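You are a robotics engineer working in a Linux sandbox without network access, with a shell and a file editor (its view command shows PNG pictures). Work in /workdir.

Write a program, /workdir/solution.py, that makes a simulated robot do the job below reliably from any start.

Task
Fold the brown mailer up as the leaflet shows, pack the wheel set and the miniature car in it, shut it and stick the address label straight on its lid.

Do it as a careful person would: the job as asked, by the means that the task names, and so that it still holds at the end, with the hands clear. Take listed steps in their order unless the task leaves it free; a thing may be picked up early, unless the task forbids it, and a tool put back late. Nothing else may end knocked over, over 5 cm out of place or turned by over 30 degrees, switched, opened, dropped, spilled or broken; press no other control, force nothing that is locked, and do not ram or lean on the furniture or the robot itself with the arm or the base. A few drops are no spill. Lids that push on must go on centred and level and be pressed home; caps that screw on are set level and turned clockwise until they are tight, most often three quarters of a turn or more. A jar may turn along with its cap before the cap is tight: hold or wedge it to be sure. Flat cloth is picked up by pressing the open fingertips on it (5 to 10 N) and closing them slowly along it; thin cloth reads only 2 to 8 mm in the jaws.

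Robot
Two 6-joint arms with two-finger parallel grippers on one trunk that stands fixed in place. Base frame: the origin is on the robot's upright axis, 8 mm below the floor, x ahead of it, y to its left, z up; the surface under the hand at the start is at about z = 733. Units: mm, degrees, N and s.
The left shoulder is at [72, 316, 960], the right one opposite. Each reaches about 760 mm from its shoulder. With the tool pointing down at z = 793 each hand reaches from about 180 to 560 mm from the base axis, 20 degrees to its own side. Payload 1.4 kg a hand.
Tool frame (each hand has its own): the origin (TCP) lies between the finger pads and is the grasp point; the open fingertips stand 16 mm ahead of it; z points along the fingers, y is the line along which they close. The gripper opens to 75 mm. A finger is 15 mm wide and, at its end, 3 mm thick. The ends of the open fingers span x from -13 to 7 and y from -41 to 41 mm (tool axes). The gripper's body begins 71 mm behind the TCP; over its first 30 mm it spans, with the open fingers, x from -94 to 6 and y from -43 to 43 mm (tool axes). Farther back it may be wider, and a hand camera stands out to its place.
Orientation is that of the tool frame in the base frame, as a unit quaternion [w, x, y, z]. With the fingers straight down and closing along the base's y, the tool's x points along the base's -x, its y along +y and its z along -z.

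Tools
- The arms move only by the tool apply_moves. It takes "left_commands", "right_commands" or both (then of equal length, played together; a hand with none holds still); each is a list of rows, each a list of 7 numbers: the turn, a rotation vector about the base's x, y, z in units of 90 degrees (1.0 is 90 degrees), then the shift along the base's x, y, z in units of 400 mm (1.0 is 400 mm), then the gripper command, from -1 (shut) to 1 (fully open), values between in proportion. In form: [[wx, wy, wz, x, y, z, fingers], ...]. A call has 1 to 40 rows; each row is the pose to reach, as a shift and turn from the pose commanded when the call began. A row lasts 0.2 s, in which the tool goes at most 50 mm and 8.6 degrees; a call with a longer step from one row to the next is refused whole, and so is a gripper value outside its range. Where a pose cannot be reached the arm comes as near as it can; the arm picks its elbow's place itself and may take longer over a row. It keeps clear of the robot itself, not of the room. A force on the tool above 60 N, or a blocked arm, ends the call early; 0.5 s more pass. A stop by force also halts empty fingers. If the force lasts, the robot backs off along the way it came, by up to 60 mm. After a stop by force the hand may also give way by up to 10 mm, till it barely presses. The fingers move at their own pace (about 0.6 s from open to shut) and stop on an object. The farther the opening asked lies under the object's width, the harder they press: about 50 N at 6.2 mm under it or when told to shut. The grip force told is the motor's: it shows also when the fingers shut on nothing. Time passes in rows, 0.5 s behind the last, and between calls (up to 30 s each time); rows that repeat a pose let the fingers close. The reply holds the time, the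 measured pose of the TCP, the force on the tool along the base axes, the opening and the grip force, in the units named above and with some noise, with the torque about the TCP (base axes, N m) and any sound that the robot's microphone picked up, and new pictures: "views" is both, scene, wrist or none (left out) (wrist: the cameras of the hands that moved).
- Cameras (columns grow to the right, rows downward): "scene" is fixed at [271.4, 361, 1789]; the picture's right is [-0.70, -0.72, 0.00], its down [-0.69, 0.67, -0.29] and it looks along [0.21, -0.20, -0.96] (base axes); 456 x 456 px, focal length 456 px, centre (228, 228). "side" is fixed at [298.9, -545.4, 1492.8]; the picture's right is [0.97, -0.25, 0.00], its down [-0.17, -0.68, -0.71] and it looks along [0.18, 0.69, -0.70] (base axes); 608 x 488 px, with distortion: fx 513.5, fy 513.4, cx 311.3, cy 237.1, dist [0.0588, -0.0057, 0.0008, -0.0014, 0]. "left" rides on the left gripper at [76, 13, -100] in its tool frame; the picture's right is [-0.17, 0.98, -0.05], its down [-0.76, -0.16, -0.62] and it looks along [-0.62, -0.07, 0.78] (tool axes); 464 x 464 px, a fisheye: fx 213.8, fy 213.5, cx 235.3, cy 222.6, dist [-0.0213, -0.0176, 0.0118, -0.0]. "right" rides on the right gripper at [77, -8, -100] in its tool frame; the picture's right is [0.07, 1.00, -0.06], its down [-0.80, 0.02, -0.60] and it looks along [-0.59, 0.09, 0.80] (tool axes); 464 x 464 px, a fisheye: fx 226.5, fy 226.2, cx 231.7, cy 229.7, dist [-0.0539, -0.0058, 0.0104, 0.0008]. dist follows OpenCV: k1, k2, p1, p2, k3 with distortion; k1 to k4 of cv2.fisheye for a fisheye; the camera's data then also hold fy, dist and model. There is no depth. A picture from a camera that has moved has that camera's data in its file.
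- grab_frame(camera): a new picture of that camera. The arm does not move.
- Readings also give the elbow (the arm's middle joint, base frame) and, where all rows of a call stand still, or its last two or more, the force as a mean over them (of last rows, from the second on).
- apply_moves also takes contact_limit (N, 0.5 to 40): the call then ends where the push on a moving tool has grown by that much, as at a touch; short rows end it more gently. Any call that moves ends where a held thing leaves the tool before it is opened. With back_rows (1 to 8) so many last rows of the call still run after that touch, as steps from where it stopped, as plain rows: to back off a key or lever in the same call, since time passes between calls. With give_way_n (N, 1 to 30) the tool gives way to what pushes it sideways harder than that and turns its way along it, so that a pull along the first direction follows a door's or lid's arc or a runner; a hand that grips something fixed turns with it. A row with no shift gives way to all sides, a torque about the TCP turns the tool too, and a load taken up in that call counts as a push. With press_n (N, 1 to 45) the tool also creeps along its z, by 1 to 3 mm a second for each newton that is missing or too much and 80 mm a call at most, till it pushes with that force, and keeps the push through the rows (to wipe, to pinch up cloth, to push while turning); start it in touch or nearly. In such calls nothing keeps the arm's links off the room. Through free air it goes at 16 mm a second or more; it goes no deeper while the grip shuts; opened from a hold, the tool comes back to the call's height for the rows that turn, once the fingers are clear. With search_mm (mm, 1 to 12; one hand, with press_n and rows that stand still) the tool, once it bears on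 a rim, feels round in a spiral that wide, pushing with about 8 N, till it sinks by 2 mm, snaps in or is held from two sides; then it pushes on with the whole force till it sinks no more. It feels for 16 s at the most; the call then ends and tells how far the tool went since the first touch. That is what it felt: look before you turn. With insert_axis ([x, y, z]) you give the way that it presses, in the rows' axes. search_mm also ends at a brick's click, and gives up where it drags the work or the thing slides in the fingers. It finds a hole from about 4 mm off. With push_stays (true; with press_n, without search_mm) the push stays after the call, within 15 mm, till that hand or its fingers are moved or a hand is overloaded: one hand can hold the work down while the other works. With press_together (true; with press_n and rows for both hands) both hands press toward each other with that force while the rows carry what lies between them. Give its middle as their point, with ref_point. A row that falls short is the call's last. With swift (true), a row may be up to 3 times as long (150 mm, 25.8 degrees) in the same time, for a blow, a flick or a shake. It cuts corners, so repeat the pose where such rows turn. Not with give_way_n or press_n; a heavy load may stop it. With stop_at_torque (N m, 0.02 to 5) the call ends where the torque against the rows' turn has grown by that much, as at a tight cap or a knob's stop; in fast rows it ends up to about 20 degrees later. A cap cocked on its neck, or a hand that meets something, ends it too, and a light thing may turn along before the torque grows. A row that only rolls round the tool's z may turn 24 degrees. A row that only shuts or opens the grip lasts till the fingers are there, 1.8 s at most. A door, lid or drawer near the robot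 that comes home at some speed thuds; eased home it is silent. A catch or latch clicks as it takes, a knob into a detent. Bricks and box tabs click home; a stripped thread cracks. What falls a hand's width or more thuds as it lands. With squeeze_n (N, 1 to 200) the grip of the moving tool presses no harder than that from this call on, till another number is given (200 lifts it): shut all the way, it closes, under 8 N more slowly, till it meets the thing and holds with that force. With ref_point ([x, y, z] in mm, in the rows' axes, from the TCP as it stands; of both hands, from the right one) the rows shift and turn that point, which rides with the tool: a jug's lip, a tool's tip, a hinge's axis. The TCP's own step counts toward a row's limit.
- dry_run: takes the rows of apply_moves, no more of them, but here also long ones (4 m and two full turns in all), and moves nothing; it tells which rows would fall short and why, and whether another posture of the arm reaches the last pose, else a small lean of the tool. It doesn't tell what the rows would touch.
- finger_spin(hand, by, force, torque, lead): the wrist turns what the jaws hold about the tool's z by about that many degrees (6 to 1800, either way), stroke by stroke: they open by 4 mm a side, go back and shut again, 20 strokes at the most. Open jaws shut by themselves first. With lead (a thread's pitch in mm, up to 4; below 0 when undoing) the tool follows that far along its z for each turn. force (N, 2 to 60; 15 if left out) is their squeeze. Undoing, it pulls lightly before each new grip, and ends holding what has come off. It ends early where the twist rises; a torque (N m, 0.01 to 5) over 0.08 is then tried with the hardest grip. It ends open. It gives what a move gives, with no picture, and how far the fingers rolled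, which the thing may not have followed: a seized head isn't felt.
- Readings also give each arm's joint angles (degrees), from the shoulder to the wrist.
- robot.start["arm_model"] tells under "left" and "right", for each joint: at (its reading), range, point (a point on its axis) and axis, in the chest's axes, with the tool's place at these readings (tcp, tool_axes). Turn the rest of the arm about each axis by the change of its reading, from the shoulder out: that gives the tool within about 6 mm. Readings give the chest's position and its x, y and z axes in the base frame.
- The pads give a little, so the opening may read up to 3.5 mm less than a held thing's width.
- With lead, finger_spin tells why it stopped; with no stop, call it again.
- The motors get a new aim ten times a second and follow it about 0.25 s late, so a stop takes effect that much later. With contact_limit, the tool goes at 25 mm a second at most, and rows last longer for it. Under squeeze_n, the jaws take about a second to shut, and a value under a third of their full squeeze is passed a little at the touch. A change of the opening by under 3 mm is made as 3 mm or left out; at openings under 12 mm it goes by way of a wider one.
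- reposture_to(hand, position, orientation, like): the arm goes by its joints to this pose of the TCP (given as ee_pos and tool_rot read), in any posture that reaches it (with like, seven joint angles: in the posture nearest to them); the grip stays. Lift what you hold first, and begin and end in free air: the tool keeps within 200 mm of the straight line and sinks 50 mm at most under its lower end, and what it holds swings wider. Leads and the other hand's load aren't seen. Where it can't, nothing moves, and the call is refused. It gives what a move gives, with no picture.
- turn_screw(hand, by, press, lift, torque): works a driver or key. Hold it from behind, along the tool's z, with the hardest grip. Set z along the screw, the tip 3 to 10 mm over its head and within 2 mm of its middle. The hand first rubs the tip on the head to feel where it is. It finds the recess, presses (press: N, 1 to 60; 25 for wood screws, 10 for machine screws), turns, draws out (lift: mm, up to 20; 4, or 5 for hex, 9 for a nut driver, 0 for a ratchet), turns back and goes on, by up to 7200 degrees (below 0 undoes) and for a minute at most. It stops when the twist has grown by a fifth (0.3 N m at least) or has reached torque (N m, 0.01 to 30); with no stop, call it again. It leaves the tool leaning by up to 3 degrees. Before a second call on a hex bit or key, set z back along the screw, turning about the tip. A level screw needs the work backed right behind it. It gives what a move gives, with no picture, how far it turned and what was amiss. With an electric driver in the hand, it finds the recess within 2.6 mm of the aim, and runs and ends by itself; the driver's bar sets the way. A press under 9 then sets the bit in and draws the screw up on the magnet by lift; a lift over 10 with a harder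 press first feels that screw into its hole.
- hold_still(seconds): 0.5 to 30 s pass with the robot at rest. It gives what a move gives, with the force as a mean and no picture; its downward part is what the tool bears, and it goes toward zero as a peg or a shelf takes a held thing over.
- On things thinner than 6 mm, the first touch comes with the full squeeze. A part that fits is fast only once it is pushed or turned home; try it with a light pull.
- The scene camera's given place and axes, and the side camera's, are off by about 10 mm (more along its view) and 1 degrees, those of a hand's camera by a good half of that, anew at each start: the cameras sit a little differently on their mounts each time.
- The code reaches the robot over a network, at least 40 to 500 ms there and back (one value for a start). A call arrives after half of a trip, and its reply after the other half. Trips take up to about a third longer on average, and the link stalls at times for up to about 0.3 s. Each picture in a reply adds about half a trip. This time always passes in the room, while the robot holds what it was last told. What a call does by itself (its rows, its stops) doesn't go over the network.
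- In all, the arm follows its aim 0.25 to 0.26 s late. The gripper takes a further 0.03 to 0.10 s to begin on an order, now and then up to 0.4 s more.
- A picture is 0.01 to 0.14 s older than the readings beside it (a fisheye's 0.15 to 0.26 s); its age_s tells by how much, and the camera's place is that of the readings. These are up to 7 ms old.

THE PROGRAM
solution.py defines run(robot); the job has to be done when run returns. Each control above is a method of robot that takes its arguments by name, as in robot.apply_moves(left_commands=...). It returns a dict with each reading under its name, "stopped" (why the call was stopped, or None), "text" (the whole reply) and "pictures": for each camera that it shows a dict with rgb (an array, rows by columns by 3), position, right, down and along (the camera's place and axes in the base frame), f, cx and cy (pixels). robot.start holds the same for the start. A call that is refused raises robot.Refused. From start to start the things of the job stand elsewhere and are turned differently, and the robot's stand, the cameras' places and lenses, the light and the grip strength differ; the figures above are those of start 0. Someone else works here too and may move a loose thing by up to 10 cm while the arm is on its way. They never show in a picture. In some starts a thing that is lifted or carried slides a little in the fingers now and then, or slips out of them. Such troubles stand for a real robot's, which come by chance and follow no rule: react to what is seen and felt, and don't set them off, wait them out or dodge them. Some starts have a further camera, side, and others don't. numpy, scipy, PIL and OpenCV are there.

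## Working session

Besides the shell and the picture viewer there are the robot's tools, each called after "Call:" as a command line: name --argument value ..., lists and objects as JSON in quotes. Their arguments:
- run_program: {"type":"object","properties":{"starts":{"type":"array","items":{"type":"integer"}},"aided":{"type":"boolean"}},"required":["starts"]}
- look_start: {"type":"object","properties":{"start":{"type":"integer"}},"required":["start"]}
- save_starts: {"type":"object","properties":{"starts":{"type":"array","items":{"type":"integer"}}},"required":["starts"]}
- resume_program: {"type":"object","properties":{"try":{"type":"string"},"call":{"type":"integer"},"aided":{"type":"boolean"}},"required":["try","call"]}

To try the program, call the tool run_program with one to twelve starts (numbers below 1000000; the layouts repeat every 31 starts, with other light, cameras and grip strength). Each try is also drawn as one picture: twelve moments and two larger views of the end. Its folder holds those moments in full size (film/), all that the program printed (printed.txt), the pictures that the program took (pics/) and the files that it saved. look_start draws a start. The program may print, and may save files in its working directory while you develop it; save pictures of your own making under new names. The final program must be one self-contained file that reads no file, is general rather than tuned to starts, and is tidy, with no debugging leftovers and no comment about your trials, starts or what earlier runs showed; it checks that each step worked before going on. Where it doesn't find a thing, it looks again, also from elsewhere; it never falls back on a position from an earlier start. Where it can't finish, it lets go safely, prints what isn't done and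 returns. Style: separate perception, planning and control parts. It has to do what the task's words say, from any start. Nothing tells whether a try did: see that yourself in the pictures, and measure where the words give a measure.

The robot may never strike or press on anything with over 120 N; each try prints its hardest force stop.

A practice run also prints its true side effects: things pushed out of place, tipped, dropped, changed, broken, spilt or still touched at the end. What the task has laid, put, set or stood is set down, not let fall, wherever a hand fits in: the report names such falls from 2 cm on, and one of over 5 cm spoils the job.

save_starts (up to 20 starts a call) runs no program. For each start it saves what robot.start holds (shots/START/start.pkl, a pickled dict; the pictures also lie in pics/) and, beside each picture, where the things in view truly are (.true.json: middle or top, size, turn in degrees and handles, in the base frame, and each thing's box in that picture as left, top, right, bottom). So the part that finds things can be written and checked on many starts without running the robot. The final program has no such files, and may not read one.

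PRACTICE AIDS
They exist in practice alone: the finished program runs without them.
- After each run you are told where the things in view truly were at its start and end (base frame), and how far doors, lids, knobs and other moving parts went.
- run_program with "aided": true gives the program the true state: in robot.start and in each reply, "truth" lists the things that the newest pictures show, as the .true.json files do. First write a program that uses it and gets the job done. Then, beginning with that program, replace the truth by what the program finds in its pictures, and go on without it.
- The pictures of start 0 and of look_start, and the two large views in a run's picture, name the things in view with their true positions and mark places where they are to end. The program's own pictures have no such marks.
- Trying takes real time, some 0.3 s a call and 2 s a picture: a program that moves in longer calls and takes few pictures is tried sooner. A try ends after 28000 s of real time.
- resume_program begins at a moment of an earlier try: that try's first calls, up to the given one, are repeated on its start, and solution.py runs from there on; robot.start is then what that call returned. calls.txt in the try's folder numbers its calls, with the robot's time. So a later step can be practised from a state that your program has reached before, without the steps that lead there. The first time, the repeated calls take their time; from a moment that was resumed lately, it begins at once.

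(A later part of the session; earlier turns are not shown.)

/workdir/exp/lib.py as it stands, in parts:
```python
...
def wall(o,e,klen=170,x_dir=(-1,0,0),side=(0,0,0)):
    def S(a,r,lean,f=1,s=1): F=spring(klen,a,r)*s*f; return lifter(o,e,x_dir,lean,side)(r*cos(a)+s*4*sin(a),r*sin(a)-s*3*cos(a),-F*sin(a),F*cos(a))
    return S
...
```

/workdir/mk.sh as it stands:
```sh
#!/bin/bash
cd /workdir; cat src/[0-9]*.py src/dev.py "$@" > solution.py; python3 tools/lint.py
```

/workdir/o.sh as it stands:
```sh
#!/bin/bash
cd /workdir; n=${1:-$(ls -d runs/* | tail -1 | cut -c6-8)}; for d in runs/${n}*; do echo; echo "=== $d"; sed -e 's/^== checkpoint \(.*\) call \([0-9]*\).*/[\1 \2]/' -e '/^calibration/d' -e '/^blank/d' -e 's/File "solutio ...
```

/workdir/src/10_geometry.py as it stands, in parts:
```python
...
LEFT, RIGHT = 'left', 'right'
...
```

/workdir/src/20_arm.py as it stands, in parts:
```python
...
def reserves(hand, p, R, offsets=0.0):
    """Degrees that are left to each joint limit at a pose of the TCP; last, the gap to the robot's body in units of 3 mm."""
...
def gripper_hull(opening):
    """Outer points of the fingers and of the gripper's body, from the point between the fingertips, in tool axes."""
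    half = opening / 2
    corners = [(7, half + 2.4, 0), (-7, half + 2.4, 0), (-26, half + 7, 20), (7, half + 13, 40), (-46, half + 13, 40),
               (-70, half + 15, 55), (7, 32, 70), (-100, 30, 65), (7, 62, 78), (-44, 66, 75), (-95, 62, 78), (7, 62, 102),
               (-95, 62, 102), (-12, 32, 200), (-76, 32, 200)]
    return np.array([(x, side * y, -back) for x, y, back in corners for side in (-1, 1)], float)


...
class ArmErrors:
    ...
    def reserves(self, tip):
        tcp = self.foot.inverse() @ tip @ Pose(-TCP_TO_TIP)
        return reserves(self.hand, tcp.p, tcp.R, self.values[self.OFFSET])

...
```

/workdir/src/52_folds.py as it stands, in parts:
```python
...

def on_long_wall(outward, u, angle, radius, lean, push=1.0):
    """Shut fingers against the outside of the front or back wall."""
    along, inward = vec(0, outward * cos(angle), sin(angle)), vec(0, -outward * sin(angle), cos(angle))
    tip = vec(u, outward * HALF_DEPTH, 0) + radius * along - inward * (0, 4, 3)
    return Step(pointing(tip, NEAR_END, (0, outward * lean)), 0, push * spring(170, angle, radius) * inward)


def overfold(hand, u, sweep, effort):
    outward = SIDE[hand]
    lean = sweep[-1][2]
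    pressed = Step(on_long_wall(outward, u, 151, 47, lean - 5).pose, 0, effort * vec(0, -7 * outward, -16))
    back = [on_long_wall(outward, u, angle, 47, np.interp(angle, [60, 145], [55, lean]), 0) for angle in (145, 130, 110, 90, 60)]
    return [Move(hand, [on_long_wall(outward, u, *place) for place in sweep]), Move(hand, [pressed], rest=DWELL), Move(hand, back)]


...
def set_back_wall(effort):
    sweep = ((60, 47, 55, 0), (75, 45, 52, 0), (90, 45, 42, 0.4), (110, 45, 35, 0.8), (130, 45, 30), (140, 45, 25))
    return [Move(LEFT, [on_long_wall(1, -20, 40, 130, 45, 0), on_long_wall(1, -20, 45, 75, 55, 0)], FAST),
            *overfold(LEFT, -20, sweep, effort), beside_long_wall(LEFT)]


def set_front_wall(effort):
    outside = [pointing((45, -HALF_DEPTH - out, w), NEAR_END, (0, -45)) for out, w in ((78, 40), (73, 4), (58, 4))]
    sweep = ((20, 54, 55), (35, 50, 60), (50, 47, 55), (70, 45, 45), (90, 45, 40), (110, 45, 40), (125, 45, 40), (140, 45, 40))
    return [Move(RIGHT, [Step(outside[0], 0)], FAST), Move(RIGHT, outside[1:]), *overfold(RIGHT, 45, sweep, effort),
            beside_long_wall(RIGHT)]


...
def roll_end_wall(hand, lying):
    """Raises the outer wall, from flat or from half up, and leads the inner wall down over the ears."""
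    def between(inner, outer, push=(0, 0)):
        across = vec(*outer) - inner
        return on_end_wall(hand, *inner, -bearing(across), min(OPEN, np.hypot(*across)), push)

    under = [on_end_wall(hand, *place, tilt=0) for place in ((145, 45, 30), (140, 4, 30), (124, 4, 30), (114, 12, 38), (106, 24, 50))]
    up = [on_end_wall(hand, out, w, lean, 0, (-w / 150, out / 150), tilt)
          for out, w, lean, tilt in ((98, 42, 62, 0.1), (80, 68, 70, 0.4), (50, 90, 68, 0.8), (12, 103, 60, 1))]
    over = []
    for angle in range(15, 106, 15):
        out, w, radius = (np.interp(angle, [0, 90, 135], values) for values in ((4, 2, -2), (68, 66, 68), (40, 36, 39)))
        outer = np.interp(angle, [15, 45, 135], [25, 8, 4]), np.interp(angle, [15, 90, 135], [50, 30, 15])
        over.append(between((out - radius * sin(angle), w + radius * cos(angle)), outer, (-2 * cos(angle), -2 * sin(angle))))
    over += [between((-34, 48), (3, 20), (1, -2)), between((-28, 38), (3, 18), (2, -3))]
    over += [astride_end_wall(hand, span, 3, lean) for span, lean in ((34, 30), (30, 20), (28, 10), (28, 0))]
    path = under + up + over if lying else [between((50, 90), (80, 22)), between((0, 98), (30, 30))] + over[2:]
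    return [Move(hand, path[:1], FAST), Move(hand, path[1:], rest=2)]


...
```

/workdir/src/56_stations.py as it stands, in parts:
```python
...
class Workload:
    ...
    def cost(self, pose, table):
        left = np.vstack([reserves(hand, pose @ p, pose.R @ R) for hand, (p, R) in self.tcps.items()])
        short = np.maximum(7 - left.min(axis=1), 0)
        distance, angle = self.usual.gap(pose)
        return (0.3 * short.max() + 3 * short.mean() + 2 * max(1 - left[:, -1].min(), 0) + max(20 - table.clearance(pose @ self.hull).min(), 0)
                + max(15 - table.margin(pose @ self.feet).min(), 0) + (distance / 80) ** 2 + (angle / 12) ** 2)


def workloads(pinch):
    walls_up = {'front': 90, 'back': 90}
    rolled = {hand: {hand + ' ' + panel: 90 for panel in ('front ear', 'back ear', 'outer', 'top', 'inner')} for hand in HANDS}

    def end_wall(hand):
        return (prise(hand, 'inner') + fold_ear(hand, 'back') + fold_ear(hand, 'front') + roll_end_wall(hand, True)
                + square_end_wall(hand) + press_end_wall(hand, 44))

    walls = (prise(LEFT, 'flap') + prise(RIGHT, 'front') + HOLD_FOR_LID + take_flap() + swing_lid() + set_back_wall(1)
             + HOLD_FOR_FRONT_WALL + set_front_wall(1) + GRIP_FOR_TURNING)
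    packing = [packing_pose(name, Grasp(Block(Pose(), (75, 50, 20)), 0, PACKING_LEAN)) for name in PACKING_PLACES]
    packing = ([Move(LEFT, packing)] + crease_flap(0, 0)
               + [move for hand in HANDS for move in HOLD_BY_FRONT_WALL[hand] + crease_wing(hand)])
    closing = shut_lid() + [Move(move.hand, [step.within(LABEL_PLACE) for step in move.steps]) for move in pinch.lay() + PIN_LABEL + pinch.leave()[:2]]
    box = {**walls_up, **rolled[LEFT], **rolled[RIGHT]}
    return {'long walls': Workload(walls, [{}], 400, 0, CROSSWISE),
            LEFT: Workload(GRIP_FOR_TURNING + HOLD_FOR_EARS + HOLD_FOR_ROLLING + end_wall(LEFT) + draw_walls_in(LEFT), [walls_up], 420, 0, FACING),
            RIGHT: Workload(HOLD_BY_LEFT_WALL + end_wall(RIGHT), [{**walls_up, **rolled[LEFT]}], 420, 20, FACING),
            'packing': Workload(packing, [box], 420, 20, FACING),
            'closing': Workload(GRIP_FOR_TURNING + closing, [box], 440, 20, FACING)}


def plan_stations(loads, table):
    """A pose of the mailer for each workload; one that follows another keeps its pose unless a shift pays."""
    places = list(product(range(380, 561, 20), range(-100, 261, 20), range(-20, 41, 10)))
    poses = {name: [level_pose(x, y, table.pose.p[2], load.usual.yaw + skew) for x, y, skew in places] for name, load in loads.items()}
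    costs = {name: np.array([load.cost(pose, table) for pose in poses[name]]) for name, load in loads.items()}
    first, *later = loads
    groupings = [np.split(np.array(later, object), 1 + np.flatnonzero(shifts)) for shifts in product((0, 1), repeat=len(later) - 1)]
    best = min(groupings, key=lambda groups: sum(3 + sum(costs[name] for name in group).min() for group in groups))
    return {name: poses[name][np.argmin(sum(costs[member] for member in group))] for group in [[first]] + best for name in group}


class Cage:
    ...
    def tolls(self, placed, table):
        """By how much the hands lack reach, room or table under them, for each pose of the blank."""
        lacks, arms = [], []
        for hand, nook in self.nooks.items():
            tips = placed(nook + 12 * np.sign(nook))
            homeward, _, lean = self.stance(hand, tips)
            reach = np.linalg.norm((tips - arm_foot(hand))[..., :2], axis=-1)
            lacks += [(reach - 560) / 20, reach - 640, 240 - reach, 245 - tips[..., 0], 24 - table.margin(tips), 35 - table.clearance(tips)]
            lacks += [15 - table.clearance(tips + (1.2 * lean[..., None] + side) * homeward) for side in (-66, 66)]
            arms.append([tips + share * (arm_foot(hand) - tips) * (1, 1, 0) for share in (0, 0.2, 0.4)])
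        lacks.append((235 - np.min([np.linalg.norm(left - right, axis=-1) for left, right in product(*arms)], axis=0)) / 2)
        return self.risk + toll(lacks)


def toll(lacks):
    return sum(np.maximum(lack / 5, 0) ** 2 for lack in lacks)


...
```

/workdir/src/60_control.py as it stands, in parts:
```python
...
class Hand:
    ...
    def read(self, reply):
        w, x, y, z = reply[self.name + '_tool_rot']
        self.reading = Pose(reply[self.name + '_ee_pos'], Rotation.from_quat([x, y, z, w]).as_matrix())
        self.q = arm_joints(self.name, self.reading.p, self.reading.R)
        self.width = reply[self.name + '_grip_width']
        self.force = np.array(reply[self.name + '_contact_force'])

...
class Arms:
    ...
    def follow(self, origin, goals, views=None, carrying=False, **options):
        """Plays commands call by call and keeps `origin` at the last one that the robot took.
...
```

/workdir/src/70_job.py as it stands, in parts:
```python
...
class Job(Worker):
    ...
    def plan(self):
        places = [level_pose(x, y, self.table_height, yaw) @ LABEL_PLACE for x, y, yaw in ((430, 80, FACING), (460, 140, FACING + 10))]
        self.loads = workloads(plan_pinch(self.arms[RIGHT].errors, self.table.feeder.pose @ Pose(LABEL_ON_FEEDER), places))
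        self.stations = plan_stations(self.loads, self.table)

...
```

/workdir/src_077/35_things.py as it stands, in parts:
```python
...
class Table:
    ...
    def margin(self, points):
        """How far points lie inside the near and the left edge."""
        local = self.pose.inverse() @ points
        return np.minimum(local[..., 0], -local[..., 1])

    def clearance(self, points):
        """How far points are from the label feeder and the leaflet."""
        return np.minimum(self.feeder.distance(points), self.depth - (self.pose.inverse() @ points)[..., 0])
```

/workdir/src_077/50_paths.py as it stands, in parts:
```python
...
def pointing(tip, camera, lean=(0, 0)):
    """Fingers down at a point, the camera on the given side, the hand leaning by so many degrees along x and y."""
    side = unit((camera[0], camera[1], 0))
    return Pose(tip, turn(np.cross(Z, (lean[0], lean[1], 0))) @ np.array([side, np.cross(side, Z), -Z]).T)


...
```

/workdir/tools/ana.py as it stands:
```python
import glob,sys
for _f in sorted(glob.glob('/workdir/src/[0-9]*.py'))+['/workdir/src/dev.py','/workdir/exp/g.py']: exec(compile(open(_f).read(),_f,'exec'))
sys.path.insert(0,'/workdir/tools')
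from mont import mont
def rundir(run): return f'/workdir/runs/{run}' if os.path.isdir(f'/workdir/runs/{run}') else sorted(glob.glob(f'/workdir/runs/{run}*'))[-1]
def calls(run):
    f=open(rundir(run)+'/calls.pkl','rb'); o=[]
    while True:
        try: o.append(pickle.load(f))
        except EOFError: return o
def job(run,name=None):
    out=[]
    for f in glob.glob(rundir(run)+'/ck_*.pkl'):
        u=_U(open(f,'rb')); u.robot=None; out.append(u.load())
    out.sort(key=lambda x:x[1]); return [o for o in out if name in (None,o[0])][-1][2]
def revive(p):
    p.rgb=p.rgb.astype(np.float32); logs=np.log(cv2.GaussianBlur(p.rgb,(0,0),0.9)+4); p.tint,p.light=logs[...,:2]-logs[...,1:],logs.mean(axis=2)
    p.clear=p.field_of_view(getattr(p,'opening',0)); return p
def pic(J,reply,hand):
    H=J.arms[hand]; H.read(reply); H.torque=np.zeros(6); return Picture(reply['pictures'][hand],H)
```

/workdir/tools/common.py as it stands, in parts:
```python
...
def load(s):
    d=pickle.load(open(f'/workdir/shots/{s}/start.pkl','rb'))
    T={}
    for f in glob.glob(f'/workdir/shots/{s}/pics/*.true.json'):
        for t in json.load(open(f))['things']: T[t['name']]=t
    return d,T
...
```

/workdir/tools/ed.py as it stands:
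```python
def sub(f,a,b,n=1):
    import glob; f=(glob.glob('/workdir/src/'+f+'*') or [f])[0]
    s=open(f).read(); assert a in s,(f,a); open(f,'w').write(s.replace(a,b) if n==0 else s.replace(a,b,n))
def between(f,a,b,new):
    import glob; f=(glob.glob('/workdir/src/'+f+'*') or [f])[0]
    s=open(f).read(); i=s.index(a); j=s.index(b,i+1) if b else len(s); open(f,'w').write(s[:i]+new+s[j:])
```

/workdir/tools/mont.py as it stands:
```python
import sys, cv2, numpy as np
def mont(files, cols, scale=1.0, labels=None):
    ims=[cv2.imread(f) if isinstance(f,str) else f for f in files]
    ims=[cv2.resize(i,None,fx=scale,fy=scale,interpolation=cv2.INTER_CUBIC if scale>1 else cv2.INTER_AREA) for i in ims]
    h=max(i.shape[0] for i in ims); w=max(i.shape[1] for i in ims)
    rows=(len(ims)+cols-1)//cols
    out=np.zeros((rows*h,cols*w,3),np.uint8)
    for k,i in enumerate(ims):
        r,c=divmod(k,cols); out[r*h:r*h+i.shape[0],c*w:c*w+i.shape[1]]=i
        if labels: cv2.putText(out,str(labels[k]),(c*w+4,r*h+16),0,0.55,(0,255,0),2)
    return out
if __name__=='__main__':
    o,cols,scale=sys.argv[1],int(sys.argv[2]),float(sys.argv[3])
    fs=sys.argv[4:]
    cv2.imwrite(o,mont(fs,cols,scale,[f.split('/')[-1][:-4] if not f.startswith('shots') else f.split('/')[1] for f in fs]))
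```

```bash
cd /workdir && cat > tools/why.py <<'E'
exec(open('/workdir/tools/ana.py').read())
def why(load,pose,table):
    out=[]
    for hand,(p,R) in load.tcps.items():
        r=reserves(hand,pose@p,pose.R@R); i,j=np.unravel_index(r.argmin(),r.shape)
        out.append('%s res %.0f j%d at%s n%d body %.0f'%(hand[0],r.min(),j,p[i].round().astype(int),(r.min(axis=1)<4).sum(),3*r[:,-1].min()))
    c=table.clearance(pose@load.hull); out.append('clr %.0f at%s mar %.0f'%(c.min(),load.hull[c.argmin()].astype(int),table.margin(pose@load.feet).min()))
    return ' | '.join(out)
for run in sys.argv[1:]:
    J=job(run,'survey'); J.plan(); t=J.table; print(run,t.pose.p,'%.0f'%t.pose.yaw,t.depth,'feeder',t.feeder.pose.p[:2])
    for n,p in J.stations.items():
        c=J.loads[n].cost(p,t)
        if c>4: print('  ',n,p.p[:2],'%.0f cost %.0f'%(p.yaw,c),why(J.loads[n],p,t))
E
python tools/why.py 077_start0 077_start1 077_start2 077_start13 077_start21 077_start16
```

```text
077_start0 [178.2 549.7 737.3] 12 468.0 feeder [ 538.1 -227.4]
   right [400. 120.] -90 cost 14 l res 19 j13 at[-106  -54   15] n0 body 56 | r res -7 j11 at[ 115 -107   29] n33 body 20 | clr 15 at[290 120  90] mar 64
   packing [420. 100.] -80 cost 5 l res -1 j3 at[-48  -1 174] n3 body 53 | r res 4 j11 at[ 52  48 132] n0 body 127 | clr 28 at[250  50 100] mar 91
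077_start1 [ 41.9 530.2 730.7] 14 488.0 feeder [ 562.8 -124.4]
   long walls [380. 180.] 10 cost 32 l res 0 j13 at[-140   98  -78] n1 body 1 | r res -41 j12 at[-52 -63  38] n20 body -6 | clr 22 at[220  50   0] mar 140
   left [400. -60.] -90 cost 5 l res -1 j11 at[-75   0  75] n15 body 20 | r res 7 j13 at[ 190 -118  -36] n0 body 20 | clr 22 at[-240  210  120] mar 139
   right [ 420. -100.] -100 cost 5 l res 32 j13 at[-106  -54   15] n0 body 96 | r res 2 j8 at[ 115 -107   29] n1 body 12 | clr 22 at[-40  50   0] mar 122
077_start2 [180.7 593.3 737.2] 7 488.0 feeder [ 497.5 -255.4]
   right [380. 140.] -90 cost 15 l res 12 j13 at[-106  -54   15] n0 body 36 | r res -12 j11 at[ 115 -107   29] n53 body 9 | clr 21 at[350  50  80] mar 84
   packing [420.  80.] -80 cost 5 l res -2 j3 at[-48  -1 174] n3 body 46 | r res 7 j12 at[127 109 132] n0 body 127 | clr 25 at[260  30 100] mar 121
   closing [440. 160.] -80 cost 6 l res 3 j9 at[-18  52 179] n2 body 91 | r res 6 j11 at[  5 -25 113] n0 body 53 | clr 145 at[-30 140 280] mar 151
077_start13 [267.6 607.3 731.1] 9 488.0 feeder [ 591.3 -197.8]
   long walls [440. 120.] 10 cost 22 l res 4 j9 at[-30  92 281] n0 body 48 | r res -27 j12 at[ 45 -24  39] n21 body 54 | clr 23 at[  40 -250   70] mar 23
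   right [440. 120.] -90 cost 14 l res 32 j13 at[-106  -54   15] n0 body 96 | r res -1 j11 at[ 115 -107   29] n5 body 32 | clr 11 at[250 110  80] mar 34
   packing [420. 100.] -80 cost 6 l res -3 j3 at[-48  -1 174] n3 body 47 | r res 4 j11 at[ 52  48 132] n0 body 127 | clr 26 at[260 150 100] mar 20
   closing [420. 140.] -90 cost 4 l res 3 j9 at[-18  52 179] n2 body 89 | r res 9 j13 at[  0 -62  86] n0 body 26 | clr 164 at[130  50 100] mar 17
077_start21 [226.6 496.3 737.7] 2 484.0 feeder [ 459.3 -286.5]
   right [380. 140.] -80 cost 4 l res 7 j13 at[-106  -54   15] n0 body 21 | r res 3 j12 at[119 100  30] n1 body 19 | clr 34 at[330 -50  50] mar 82
077_start16 [306.3 435.2 729.1] -9 488.0 feeder [ 435.6 -357.9]
   closing [440. 160.] -80 cost 5 l res 5 j9 at[-18  52 179] n0 body 91 | r res 6 j11 at[  5 -25 113] n0 body 48 | clr 183 at[ 50 120 350] mar 105
```

```bash
cd /workdir && cat > /tmp/e.py <<'E'
exec(open('/workdir/tools/ed.py').read())
sub('52_','''def on_long_wall(outward, u, angle, radius, lean, push=1.0):
    """Shut fingers against the outside of the front or back wall."""
''','''def on_long_wall(outward, angle, radius, lean, push=1.0):
    """Shut fingers against the outside of the back or front wall; along the front wall they slide past the other hand."""
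    u = -20 if outward > 0 else np.interp(angle, [55, 90], [-35, 45])
''')
sub('52_',"def overfold(hand, u, sweep","def overfold(hand, sweep")
sub('52_',"on_long_wall(outward, u, ","on_long_wall(outward, ",0)
sub('52_',"on_long_wall(1, -20, ","on_long_wall(1, ",0)
sub('52_',"overfold(LEFT, -20, ","overfold(LEFT, ")
sub('52_',"overfold(RIGHT, 45, ","overfold(RIGHT, ")
sub('52_',"outside = [pointing((45, ","outside = [pointing((-35, ")
sub('52_',"(114, 12, 38), (106, 24, 50))","(114, 12, 37), (106, 24, 46))")
sub('52_',"((98, 42, 62, 0.1), (80, 68, 70, 0.4), (50, 90, 68, 0.8), (12, 103, 60, 1))","((96, 44, 53, 0.1), (78, 68, 60, 0.3), (50, 90, 62, 0.7), (12, 103, 60, 1))")
E
python /tmp/e.py; ./mk.sh exp/g.py; python tools/why.py 077_start0 077_start1 077_start2 077_start13 077_start21 | grep -v "packing\|closing"
```

```text
077_start0 [178.2 549.7 737.3] 12 468.0 feeder [ 538.1 -227.4]
   long walls [400. 100.] 10 cost 10 l res 3 j13 at[-140   98  -78] n1 body 9 | r res 5 j13 at[-142 -143  -35] n0 body 14 | clr 14 at[  60 -250   70] mar 52
   right [400. 120.] -90 cost 14 l res 19 j13 at[-106  -54   15] n0 body 56 | r res -7 j11 at[ 115 -107   29] n33 body 20 | clr 15 at[290 120  90] mar 64
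077_start1 [ 41.9 530.2 730.7] 14 488.0 feeder [ 562.8 -124.4]
   long walls [380. 120.] 10 cost 20 l res 0 j13 at[-140   98  -78] n1 body 1 | r res -11 j12 at[-52 -63  38] n8 body -6 | clr 15 at[  70 -200   50] mar 155
   left [400. -60.] -90 cost 5 l res -1 j11 at[-75   0  75] n15 body 20 | r res 7 j13 at[ 190 -118  -36] n0 body 20 | clr 22 at[-240  210  120] mar 139
   right [ 420. -100.] -100 cost 5 l res 32 j13 at[-106  -54   15] n0 body 96 | r res 2 j8 at[ 115 -107   29] n1 body 12 | clr 22 at[-40  50   0] mar 122
077_start2 [180.7 593.3 737.2] 7 488.0 feeder [ 497.5 -255.4]
   right [380. 140.] -90 cost 15 l res 12 j13 at[-106  -54   15] n0 body 36 | r res -12 j11 at[ 115 -107   29] n53 body 9 | clr 21 at[350  50  80] mar 84
077_start13 [267.6 607.3 731.1] 9 488.0 feeder [ 591.3 -197.8]
   long walls [440.  80.] 0 cost 15 l res -1 j9 at[-30  92 281] n2 body 55 | r res -21 j12 at[-52 -63  38] n2 body 30 | clr 29 at[  70 -200   50] mar 11
   right [440. 120.] -90 cost 14 l res 32 j13 at[-106  -54   15] n0 body 96 | r res -1 j11 at[ 115 -107   29] n5 body 32 | clr 11 at[250 110  80] mar 34
077_start21 [226.6 496.3 737.7] 2 484.0 feeder [ 459.3 -286.5]
   right [380. 140.] -80 cost 4 l res 7 j13 at[-106  -54   15] n0 body 21 | r res 3 j12 at[119 100  30] n1 body 19 | clr 34 at[330 -50  50] mar 82
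```

```bash
cd /workdir && cat > /tmp/e.py <<'E'
exec(open('/workdir/tools/ed.py').read())
sub('20_',"""(7, 62, 102),
               (-95, 62, 102),""","""(7, 62, 102),
               (-18, 62, 90), (-44, 62, 102), (-70, 62, 90), (-95, 62, 102),""")
between('56_',"        return (0.3 * short.max()","def workloads","""        lacks = (21 - table.clearance(pose @ self.hull).min(), 20 - table.margin(pose @ self.feet).min(), 8 - 3 * left[:, -1].min())
        return 0.3 * short.max() + 3 * short.mean() + toll(lacks) + (distance / 80) ** 2 + (angle / 12) ** 2


def toll(lacks):
    return sum(np.maximum(lack / 5, 0) ** 2 for lack in lacks)


""")
sub('56_',"""        return self.risk + toll(lacks)


def toll(lacks):
    return sum(np.maximum(lack / 5, 0) ** 2 for lack in lacks)
""","""        return self.risk + toll(lacks)
""")
sub('56_',"range(380, 561, 20), range(-100, 261, 20), range(-20, 41, 10)","range(380, 511, 10), range(-120, 221, 20), range(-20, 31, 10)")
E
python /tmp/e.py; ./mk.sh exp/g.py; python tools/why.py 077_start0 077_start1 077_start2 077_start13 077_start21 | grep -v "packing\|closing"
```

```text
077_start0 [178.2 549.7 737.3] 12 468.0 feeder [ 538.1 -227.4]
   long walls [410. 100.] 10 cost 5 l res 6 j9 at[-30  92 281] n0 body 18 | r res 5 j9 at[-52 -63  38] n0 body 24 | clr 13 at[  60 -250   70] mar 62
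   right [400. 120.] -90 cost 11 l res 19 j13 at[-106  -54   15] n0 body 56 | r res -7 j11 at[ 115 -107   29] n33 body 20 | clr 15 at[290 120  90] mar 64
077_start1 [ 41.9 530.2 730.7] 14 488.0 feeder [ 562.8 -124.4]
   long walls [380. 120.] 10 cost 18 l res 0 j13 at[-140   98  -78] n1 body 1 | r res -11 j12 at[-52 -63  38] n8 body -6 | clr 15 at[  70 -200   50] mar 155
077_start2 [180.7 593.3 737.2] 7 488.0 feeder [ 497.5 -255.4]
   right [380. 180.] -80 cost 15 l res 7 j13 at[-106  -54   15] n0 body 21 | r res -18 j12 at[119 100  30] n6 body 20 | clr 16 at[350  50  80] mar 94
077_start13 [267.6 607.3 731.1] 9 488.0 feeder [ 591.3 -197.8]
   long walls [450.  80.] 0 cost 12 l res -3 j9 at[-30  92 281] n2 body 65 | r res -23 j12 at[-52 -63  38] n2 body 40 | clr 19 at[  60 -220   20] mar 21
   right [440. 120.] -90 cost 9 l res 32 j13 at[-106  -54   15] n0 body 96 | r res -1 j11 at[ 115 -107   29] n5 body 32 | clr 11 at[250 110  80] mar 34
077_start21 [226.6 496.3 737.7] 2 484.0 feeder [ 459.3 -286.5]
   right [380. 140.] -80 cost 4 l res 7 j13 at[-106  -54   15] n0 body 21 | r res 3 j12 at[119 100  30] n1 body 19 | clr 25 at[340   0  70] mar 82
```

Call:
run_program --starts '[31,33,44,47]' --aided true

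```text
start 31: the program ran to its end; ended at 794 s after 294 calls; force stops 0; side effects: none; picture: runs/078_start31/film.png
truly, at the start (base frame, mm): brown mailer middle [445.0, 130.0, 734.0], turned 115.0 degrees; wheel set middle [459.0, 433.0, 742.0], turned 173.0 degrees; brown mailer inside top [441.0, 128.0, 736.0], turned 115.0 degrees; miniature car middle [298.0, 484.0, 743.0], turned -175.0 degrees; address label middle [509.0, -213.0, 808.0], turned -112.0 degrees; brown mailer left lid wing middle [334.0, -32.0, 734.0], turned to 0.0 degrees (shut 90.0, open 0.0); brown mailer tuck flap middle [220.0, 25.0, 734.0], turned to -0.0 degrees (shut 90.0, open 0.0); brown mailer lid middle [292.0, 59.0, 734.0], turned to -0.0 degrees (shut 90.0, open 0.0); brown mailer left back ear middle [415.0, -4.0, 734.0], turned to 0.0 degrees (shut 90.0, open 0.0); brown mailer back wall middle [368.0, 94.0, 734.0], turned to -0.0 degrees (shut 90.0, open 0.0); brown mailer right inner wall middle [365.0, 302.0, 734.0], turned to 0.0 degrees (shut 90.0, open 0.0); brown mailer right lid wing middle [250.0, 150.0, 734.0], turned to 0.0 degrees (shut 90.0, open 0.0); brown mailer right back ear middle [323.0, 193.0, 734.0], turned to 0.0 degrees (shut 90.0, open 0.0); brown mailer right wall top middle [379.0, 270.0, 734.0], turned to 0.0 degrees (shut 90.0, open 0.0); brown mailer right outer wall middle [394.0, 239.0, 734.0], turned to -0.0 degrees (shut 90.0, open 0.0); brown mailer left outer wall middle [495.0, 21.0, 734.0], turned to -0.0 degrees (shut 90.0, open 0.0)
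truly, at the end (base frame, mm): brown mailer middle [425.0, 97.0, 734.0], turned -112.0 degrees; wheel set middle [547.0, 424.0, 742.0], turned -164.0 degrees; brown mailer inside top [428.0, 95.0, 736.0], turned -112.0 degrees; miniature car middle [528.0, 543.0, 743.0], turned -148.0 degrees; address label middle [509.0, -213.0, 808.0], turned -112.0 degrees; brown mailer right lid wing middle [441.0, -18.0, 849.0], turned to 0.1 degrees (shut 90.0, open 0.0); brown mailer tuck flap middle [490.0, 70.0, 927.0], turned to -15.1 degrees (shut 90.0, open 0.0); brown mailer left lid wing middle [517.0, 168.0, 849.0], turned to 0.1 degrees (shut 90.0, open 0.0); brown mailer left wall top middle [457.0, 176.0, 797.0], turned to 86.8 degrees (shut 90.0, open 0.0); brown mailer lid middle [479.0, 75.0, 849.0], turned to -1.1 degrees (shut 90.0, open 0.0); brown mailer left front ear middle [428.0, 187.0, 765.0], turned to 89.5 degrees (shut 90.0, open 0.0); brown mailer right front ear middle [322.0, 27.0, 764.0], turned to -36.8 degrees (shut 90.0, open 0.0); brown mailer left inner wall middle [455.0, 172.0, 767.0], turned to 92.6 degrees (shut 90.0, open 0.0); brown mailer left outer wall middle [458.0, 179.0, 766.0], turned to 89.5 degrees (shut 90.0, open 0.0); brown mailer front wall middle [374.0, 117.0, 765.0], turned to 87.8 degrees (shut 90.0, open 0.0); brown mailer right back ear middle [442.0, -26.0, 764.0], turned to -19.7 degrees (shut 90.0, open 0.0)
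truly, parts that move: brown mailer left lid wing turns from 90 (shut) to 0 (open) degrees: 0 at the start, 0 to 0.1 on the way, 0.1 at the end; brown mailer tuck flap turns from 90 (shut) to 0 (open) degrees: -0 at the start, -57.5 to 45.1 on the way, -15.1 at the end; brown mailer lid turns from 90 (shut) to 0 (open) degrees: -0 at the start, -4.1 to 4 on the way, -1.1 at the end; brown mailer left back ear turns from 90 (shut) to 0 (open) degrees: 0 at the start, -45.5 to 166.8 on the way, 89.5 at the end; brown mailer back wall turns from 90 (shut) to 0 (open) degrees: -0 at the start, -0 to 151.4 on the way, 87.9 at the end; brown mailer right inner wall turns from 90 (shut) to 0 (open) degrees: 0 at the start, 0 to 0 on the way, -0 at the end; brown mailer right lid wing turns from 90 (shut) to 0 (open) degrees: 0 at the start, 0 to 0.1 on the way, 0.1 at the end; brown mailer right back ear turns from 90 (shut) to 0 (open) degrees: 0 at the start, -45.5 to 0 on the way, -19.7 at the end

start 33: the program ran to its end; ended at 544 s after 217 calls; force stops 0; side effects: none; picture: runs/078_start33/film.png
truly, at the start (base frame, mm): brown mailer middle [394.0, 108.0, 736.0], turned -122.0 degrees; wheel set middle [490.0, 399.0, 744.0], turned -89.0 degrees; brown mailer inside top [397.0, 106.0, 737.0], turned -122.0 degrees; miniature car middle [362.0, 407.0, 744.0], turned 138.0 degrees; address label middle [482.0, -283.0, 809.0], turned -48.0 degrees; brown mailer right wall top middle [312.0, -23.0, 736.0], turned to 0.0 degrees (shut 90.0, open 0.0); brown mailer right inner wall middle [293.0, -52.0, 736.0], turned to 0.0 degrees (shut 90.0, open 0.0); brown mailer right outer wall middle [330.0, 6.0, 736.0], turned to -0.0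 degrees (shut 90.0, open 0.0); brown mailer right front ear middle [265.0, 60.0, 736.0], turned to -0.0 degrees (shut 90.0, open 0.0); brown mailer right back ear middle [407.0, -29.0, 736.0], turned to 0.0 degrees (shut 90.0, open 0.0); brown mailer left front ear middle [381.0, 244.0, 736.0], turned to -0.0 degrees (shut 90.0, open 0.0); brown mailer front wall middle [322.0, 153.0, 736.0], turned to 0.0 degrees (shut 90.0, open 0.0); brown mailer back wall middle [466.0, 63.0, 736.0], turned to -0.0 degrees (shut 90.0, open 0.0); brown mailer right lid wing middle [483.0, -67.0, 736.0], turned to 0.0 degrees (shut 90.0, open 0.0); brown mailer left outer wall middle [458.0, 209.0, 736.0], turned to -0.0 degrees (shut 90.0, open 0.0); brown mailer left wall top middle [476.0, 239.0, 736.0], turned to 0.0 degrees (shut 90.0, open 0.0)
truly, at the end (base frame, mm): brown mailer middle [394.0, 162.0, 736.0], turned 26.0 degrees; wheel set middle [560.0, 411.0, 744.0], turned -168.0 degrees; brown mailer inside top [392.0, 166.0, 737.0], turned 26.0 degrees; miniature car middle [402.0, 549.0, 744.0], turned -143.0 degrees; address label middle [482.0, -283.0, 809.0], turned -48.0 degrees; label feeder middle [514.0, -254.0, 772.0], turned -48.0 degrees; brown mailer left front ear middle [328.0, 51.0, 760.0], turned to -0.1 degrees (shut 90.0, open 0.0); brown mailer front wall middle [425.0, 98.0, 761.0], turned to 54.6 degrees (shut 90.0, open 0.0); brown mailer tuck flap middle [354.0, 243.0, 926.0], turned to -15.4 degrees (shut 90.0, open 0.0); brown mailer right front ear middle [523.0, 146.0, 760.0], turned to -0.0 degrees (shut 90.0, open 0.0); brown mailer left outer wall middle [286.0, 110.0, 736.0], turned to 0.0 degrees (shut 90.0, open 0.0); brown mailer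 left wall top middle [255.0, 94.0, 736.0], turned to 0.1 degrees (shut 90.0, open 0.0); brown mailer lid middle [363.0, 226.0, 849.0], turned to 0.6 degrees (shut 90.0, open 0.0); brown mailer left inner wall middle [224.0, 79.0, 736.0], turned to -0.1 degrees (shut 90.0, open 0.0); brown mailer left lid wing middle [273.0, 182.0, 849.0], turned to 0.1 degrees (shut 90.0, open 0.0); peach jelly jar middle [590.0, -393.0, 766.0], turned -76.0 degrees
truly, parts that move: brown mailer right wall top turns from 90 (shut) to 0 (open) degrees: 0 at the start, 0 to 0.2 on the way, 0.1 at the end; brown mailer right inner wall turns from 90 (shut) to 0 (open) degrees: 0 at the start, -0.1 to 0.1 on the way, 0.1 at the end; brown mailer right outer wall turns from 90 (shut) to 0 (open) degrees: -0 at the start, -0 to 0.1 on the way, -0 at the end; brown mailer right front ear turns from 90 (shut) to 0 (open) degrees: -0 at the start, -0 to 0.1 on the way, -0 at the end; brown mailer right back ear turns from 90 (shut) to 0 (open) degrees: 0 at the start, -40.3 to 0.2 on the way, -15.2 at the end; brown mailer left front ear turns from 90 (shut) to 0 (open) degrees: -0 at the start, -0.1 to -0 on the way, -0.1 at the end; brown mailer front wall turns from 90 (shut) to 0 (open) degrees: 0 at the start, 0 to 109.2 on the way, 54.6 at the end; brown mailer back wall turns from 90 (shut) to 0 (open) degrees: -0 at the start, -0 to 150 on the way, 81 at the end

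start 44: the program ran to its end; ended at 650 s after 257 calls; force stops 0; side effects: none; picture: runs/078_start44/film.png
truly, at the start (base frame, mm): brown mailer middle [559.0, 182.0, 733.0], turned 76.0 degrees; wheel set middle [706.0, 407.0, 740.0], turned -8.0 degrees; brown mailer inside top [555.0, 183.0, 734.0], turned 76.0 degrees; miniature car middle [394.0, 456.0, 740.0], turned 45.0 degrees; address label middle [549.0, -189.0, 806.0], turned -86.0 degrees; brown mailer left lid wing middle [371.0, 125.0, 733.0], turned to 0.0 degrees (shut 90.0, open 0.0); brown mailer tuck flap middle [318.0, 241.0, 733.0], turned to -0.0 degrees (shut 90.0, open 0.0); brown mailer left back ear middle [452.0, 97.0, 733.0], turned to 0.0 degrees (shut 90.0, open 0.0); brown mailer lid middle [395.0, 222.0, 733.0], turned to -0.0 degrees (shut 90.0, open 0.0); brown mailer right lid wing middle [419.0, 320.0, 733.0], turned to 0.0 degrees (shut 90.0, open 0.0); brown mailer left inner wall middle [514.0, -1.0, 733.0], turned to 0.0 degrees (shut 90.0, open 0.0); brown mailer left wall top middle [522.0, 32.0, 733.0], turned to 0.0 degrees (shut 90.0, open 0.0); brown mailer left outer wall middle [530.0, 66.0, 733.0], turned to -0.0 degrees (shut 90.0, open 0.0); brown mailer back wall middle [476.0, 203.0, 733.0], turned to -0.0 degrees (shut 90.0, open 0.0); brown mailer right back ear middle [503.0, 308.0, 733.0], turned to 0.0 degrees (shut 90.0, open 0.0); label feeder middle [592.0, -186.0, 769.0], turned -86.0 degrees
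truly, at the end (base frame, mm): brown mailer middle [462.0, 83.0, 733.0], turned -4.0 degrees; wheel set middle [620.0, 505.0, 740.0], turned 20.0 degrees; brown mailer inside top [462.0, 87.0, 734.0], turned -4.0 degrees; miniature car middle [350.0, 534.0, 740.0], turned 38.0 degrees; address label middle [549.0, -189.0, 806.0], turned -86.0 degrees; brown mailer tuck flap middle [479.0, 330.0, 739.0], turned to 14.1 degrees (shut 90.0, open 0.0); brown mailer front wall middle [456.0, 0.0, 742.0], turned to 17.2 degrees (shut 90.0, open 0.0); brown mailer lid middle [474.0, 251.0, 733.0], turned to -0.0 degrees (shut 90.0, open 0.0); brown mailer right front ear middle [565.0, -6.0, 741.0], turned to -0.0 degrees (shut 90.0, open 0.0); brown mailer left lid wing middle [374.0, 258.0, 733.0], turned to 0.1 degrees (shut 90.0, open 0.0); brown mailer left front ear middle [348.0, 9.0, 741.0], turned to 0.0 degrees (shut 90.0, open 0.0); brown mailer right lid wing middle [574.0, 244.0, 733.0], turned to 0.1 degrees (shut 90.0, open 0.0); brown mailer right outer wall middle [582.0, 75.0, 733.0], turned to 0.0 degrees (shut 90.0, open 0.0); brown mailer back wall middle [468.0, 168.0, 733.0], turned to -0.0 degrees (shut 90.0, open 0.0); label feeder middle [592.0, -186.0, 769.0], turned -86.0 degrees; brown mailer right wall top middle [617.0, 72.0, 733.0], turned to 0.0 degrees (shut 90.0, open 0.0)
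truly, parts that move: brown mailer left lid wing turns from 90 (shut) to 0 (open) degrees: 0 at the start, 0 to 0.1 on the way, 0.1 at the end; brown mailer tuck flap turns from 90 (shut) to 0 (open) degrees: -0 at the start, -0 to 42.6 on the way, 14.1 at the end; brown mailer left back ear turns from 90 (shut) to 0 (open) degrees: 0 at the start, 0 to 0 on the way, 0 at the end; brown mailer lid turns from 90 (shut) to 0 (open) degrees: -0 at the start, -0.6 to -0 on the way, -0 at the end; brown mailer right lid wing turns from 90 (shut) to 0 (open) degrees: 0 at the start, 0 to 0.1 on the way, 0.1 at the end; brown mailer left inner wall turns from 90 (shut) to 0 (open) degrees: 0 at the start, 0 to 0 on the way, 0 at the end; brown mailer left wall top turns from 90 (shut) to 0 (open) degrees: 0 at the start, 0 to 0.1 on the way, 0.1 at the end; brown mailer left outer wall turns from 90 (shut) to 0 (open) degrees: -0 at the start, -0 to -0 on the way, -0 at the end

start 47: the program ran to its end; ended at 183 s after 92 calls; force stops 0; side effects: none; picture: runs/078_start47/film.png
truly, at the start (base frame, mm): brown mailer middle [341.0, -96.0, 727.0], turned -107.0 degrees; wheel set middle [421.0, 283.0, 734.0], turned -32.0 degrees; brown mailer inside top [345.0, -97.0, 728.0], turned -107.0 degrees; miniature car middle [472.0, 126.0, 736.0], turned -130.0 degrees; address label middle [402.0, -372.0, 800.0], turned -72.0 degrees; brown mailer right back ear middle [390.0, -224.0, 727.0], turned to 0.0 degrees (shut 90.0, open 0.0); brown mailer right outer wall middle [306.0, -211.0, 727.0], turned to -0.0 degrees (shut 90.0, open 0.0); brown mailer right wall top middle [296.0, -244.0, 727.0], turned to 0.0 degrees (shut 90.0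, open 0.0); label feeder middle [443.0, -358.0, 763.0], turned -72.0 degrees; brown mailer right inner wall middle [286.0, -277.0, 727.0], turned to 0.0 degrees (shut 90.0, open 0.0); brown mailer right lid wing middle [473.0, -240.0, 727.0], turned to 0.0 degrees (shut 90.0, open 0.0); brown mailer left front ear middle [292.0, 32.0, 727.0], turned to -0.0 degrees (shut 90.0, open 0.0); brown mailer back wall middle [422.0, -120.0, 727.0], turned to -0.0 degrees (shut 90.0, open 0.0); brown mailer right front ear middle [230.0, -176.0, 727.0], turned to -0.0 degrees (shut 90.0, open 0.0); brown mailer lid middle [502.0, -144.0, 727.0], turned to -0.0 degrees (shut 90.0, open 0.0); brown mailer left outer wall middle [375.0, 19.0, 727.0], turned to -0.0 degrees (shut 90.0, open 0.0)
truly, at the end (base frame, mm): brown mailer middle [341.0, -96.0, 727.0], turned -107.0 degrees; wheel set middle [670.0, 270.0, 734.0], turned -2.0 degrees; brown mailer inside top [345.0, -97.0, 728.0], turned -107.0 degrees; miniature car middle [527.0, 369.0, 736.0], turned -171.0 degrees; address label middle [402.0, -372.0, 800.0], turned -72.0 degrees; grape jelly jar middle [335.0, -711.0, 757.0], turned -138.0 degrees; label feeder middle [443.0, -358.0, 763.0], turned -72.0 degrees; brown mailer right inner wall middle [286.0, -277.0, 727.0], turned to 0.0 degrees (shut 90.0, open 0.0); lemon jelly jar middle [257.0, -758.0, 757.0], turned -24.0 degrees; brown mailer left inner wall middle [395.0, 85.0, 727.0], turned to 0.0 degrees (shut 90.0, open 0.0); brown mailer right wall top middle [296.0, -244.0, 727.0], turned to 0.0 degrees (shut 90.0, open 0.0); cherry jelly jar middle [209.0, -797.0, 757.0], turned -104.0 degrees; brown mailer left wall top middle [385.0, 53.0, 727.0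], turned to 0.0 degrees (shut 90.0, open 0.0); peach jelly jar middle [468.0, -716.0, 757.0], turned -127.0 degrees; mint jelly jar middle [297.0, -814.0, 757.0], turned -53.0 degrees; brown mailer right outer wall middle [306.0, -211.0, 727.0], turned to -0.0 degrees (shut 90.0, open 0.0)
truly, parts that move: brown mailer right back ear turns from 90 (shut) to 0 (open) degrees: 0 at the start, 0 to 0 on the way, 0 at the end; brown mailer right outer wall turns from 90 (shut) to 0 (open) degrees: -0 at the start, -0 to -0 on the way, -0 at the end; brown mailer right wall top turns from 90 (shut) to 0 (open) degrees: 0 at the start, 0 to 0 on the way, 0 at the end; brown mailer right inner wall turns from 90 (shut) to 0 (open) degrees: 0 at the start, 0 to 0 on the way, 0 at the end; brown mailer right lid wing turns from 90 (shut) to 0 (open) degrees: 0 at the start, 0 to 0 on the way, 0 at the end; brown mailer left front ear turns from 90 (shut) to 0 (open) degrees: -0 at the start, -0 to -0 on the way, -0 at the end; brown mailer back wall turns from 90 (shut) to 0 (open) degrees: -0 at the start, -0 to -0 on the way, -0 at the end; brown mailer right front ear turns from 90 (shut) to 0 (open) degrees: -0 at the start, -0 to -0 on the way, -0 at the end
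```

```bash
cd /workdir; ./o.sh 078
```

```text
=== runs/078_start31
table [177.1 553.6 738.2] 12 468.0 feeder [ 537.9 -223.3] -111 stations 410,100,10:6 400,120,-90:4 400,120,-90:11 400,-60,-100:4 400,100,-90:3
[survey 20]
 #22 minia [290. 489.] 4 [75. 29.] err [1.3 1.5] -1
 #32 minia [523. 552.] 32 [80. 29.] err [4.6 3.7] -0
 #34 wheel [450. 438.] 172 [74. 49.] err [0.2 0.7] -1
 #44 wheel [538. 429.] 16 [76. 46.] err [ 0.6 -0.2] 0
 #51 fit 0.55 [0 0 0]
[slide_blank 85]
[prise_edges 111]
[fold_back_wall 139]
Backing off: the right hand did not get to its place
 #164 r[ 45 -22 31] e[ -6 -13 -8] F[ 6 6 -4] w0 F=135
 #165 r[ 45 -14 25] e[ -6 -10 -8] F[ 0 9 -21] w0 rfe=-73 F=160 lfe=-73
[fold_front_wall 169]
 #179 l[ -90 -100 102] e[ 0 -2 0] F[-1 -1 0] w40 B=75 moved[ -14 -12 -118] t0
[fold_left_ears 216]
#231 left hand out of reach (row 10: meet the robot's body; short by 5.0 mm and 1.0 degrees)
 #234 l[-85 30 20] e[3 9 0] F[ 5 12 -25] w9 lT=76 lI=104 moved[ 1 4 -2] t0
#235 heard: click, click
Backing off: the left hand did not get to its place
[roll_left_wall 244]
Backing off: the left hand did not get to its place
Backing off: the left hand did not get to its place
Backing off: the left hand did not get to its place
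Backing off: the left hand did not get to its place
 #284 fit 0.74 [ 0 -1 0] flap=-7(-15)
Backing off: the left hand did not get to its place
 #294 fit 0.75 [ 1 -1 0] flap=-6(-15)
fold_right_ears | bring_to | tries | <run_path>.Failure: the mailer could not be moved into place

=== runs/078_start33
table [180. 594.2 736.6] 7 488.0 feeder [ 500.8 -254.4] -45 stations 410,80,10:2 440,80,-90:1 380,180,-80:14 420,80,-80:5 440,160,-80:8
[survey 20]
 #22 minia [356. 406.] 137 [71. 29.] err [ 1.6 -0.7] -1
 #32 minia [398. 549.] 36 [76. 28.] err [2.1 0.7] -1
 #34 wheel [482. 399.] 90 [68. 51.] err [-0.6 0.4] -1
 #36 l[482 396 744] e[ 2 2 11] F[ 1 -1 -3] w75 
 #37 l[482 396 744] e[10 1 12] F[-1 -1 -5] w0 
 #41 wheel [538. 367.] 81 [69. 52.] err [-1.1 -0.5] -0
 #51 wheel [551. 409.] 11 [76. 46.] err [-1.2 -1.2] -1
 #57 fit 0.54 [-3 2 0]
 #66 fit 0.55 [1 1 0]
 #67 fit 0.51 [1 0 0]
[slide_blank 92]
[prise_edges 118]
 #145 fit 0.70 [0 0 0] flap=-11(-15)
[fold_back_wall 146]
Backing off: the right hand did not get to its place
 #164 fit 0.77 [-2 2 0] flap=-7(-15)
Backing off: the right hand did not get to its place
 #181 fit 0.75 [-1 1 0] flap=-4(-15)
Backing off: the right hand did not get to its place
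 #198 fit 0.59 [-1 -5 1] F=51(46) flap=-2(-15)
 #200 fit 0.73 [-1 1 -1] flap=-2(-15)
Backing off: the right hand did not get to its place
 #217 fit 0.71 [-1 0 0] flap=-1(-15)
do | fold_front_wall | tries | <run_path>.Failure: the front wall does not stay up

=== runs/078_start44
table [273.2 617.4 733.9] 8 488.0 feeder [ 589.9 -196.7] -87 stations 450,80,0:12 440,120,-90:2 440,120,-90:10 420,100,-80:6 420,120,-90:4
[survey 20]
 #22 minia [401. 448.] 45 [64. 25.] err [ 1. -1.] 0
 #32 minia [358. 526.] 36 [66. 27.] err [ 1.6 -1.4] -2
 #34 wheel [705. 394.] 172 [83. 48.] err [-6.5 -1.9] -0
 #35 l[708 394 801] e[ 5 0 11] F[-5 0 0] w75 
 #44 wheel [626. 493.] 18 [81. 47.] err [-0.7 -2.5] -2
 #49 fit 0.22 [-49 31 -18]
 #59 fit 0.55 [0 0 0]
 #67 fit 0.52 [-1 -1 -1]
 #75 fit 0.58 [ 0 -1 0]
 #83 fit 0.60 [ 1 -1 -1]
 #99 fit 0.60 [ 0 -1 0]
[slide_blank 148]
 #169 r[-45 -73 27] e[-5 11 -8] F[ -1 -1 -30] w46 F=11
Backing off: the right hand did not get to its place
[prise_edges 192]
#196 stopped in row 9 (right hand): the arm was blocked
Backing off: stopped in row 9 (right hand): the arm was blocked; the commanded pose is now the measured one
#212 stopped in row 9 (right hand): the arm was blocked
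Backing off: stopped in row 9 (right hand): the arm was blocked; the commanded pose is now the measured one
#228 stopped in row 9 (right hand): the arm was blocked
Backing off: stopped in row 9 (right hand): the arm was blocked; the commanded pose is now the measured one
#244 stopped in row 9 (right hand): the arm was blocked
Backing off: stopped in row 9 (right hand): the arm was blocked; the commanded pose is now the measured one
do | fold_back_wall | tries | <run_path>.Failure: the back wall does not stay up

=== runs/078_start47
table [306. 434.8 729. ] -9 488.0 feeder [ 435.3 -358.3] -72 stations 410,40,10:1 450,80,-90:1 450,80,-90:1 440,0,-90:0 440,160,-80:5
[survey 20]
 #22 wheel [411. 285.] 148 [80. 52.] err [-2.1 2.6] -0
 #32 wheel [657. 274.] 180 [86. 51.] err [-5.4 2.1] 2
 #34 minia [467. 128.] 45 [74. 30.] err [1.7 2.3] -5
 #44 minia [515. 370.] 11 [79. 29.] err [2.8 2.4] 1
 #46 minia [514. 370.] 9 [79. 29.] err [1.6 2.2] -1
 #56 minia [519. 370.] 10 [79. 30.] err [3.4 0.5] 1
 #58 minia [518. 371.] 9 [79. 29.] err [2.9 1.2] 0
 #68 minia [517. 371.] 9 [78. 29.] err [2.4 1.4] -0
 #70 minia [516. 372.] 8 [79. 29.] err [1.4 3. ] -1
 #80 minia [518. 371.] 11 [79. 29.] err [2.1 1.9] 1
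 #82 minia [517. 372.] 9 [79. 29.] err [1.7 2.9] -1
 #92 minia [521. 371.] 10 [79. 29.] err [2.1 1.4] 1
slide_blank | clear_the_way | tries | <run_path>.Failure: the goods could not be set aside
```

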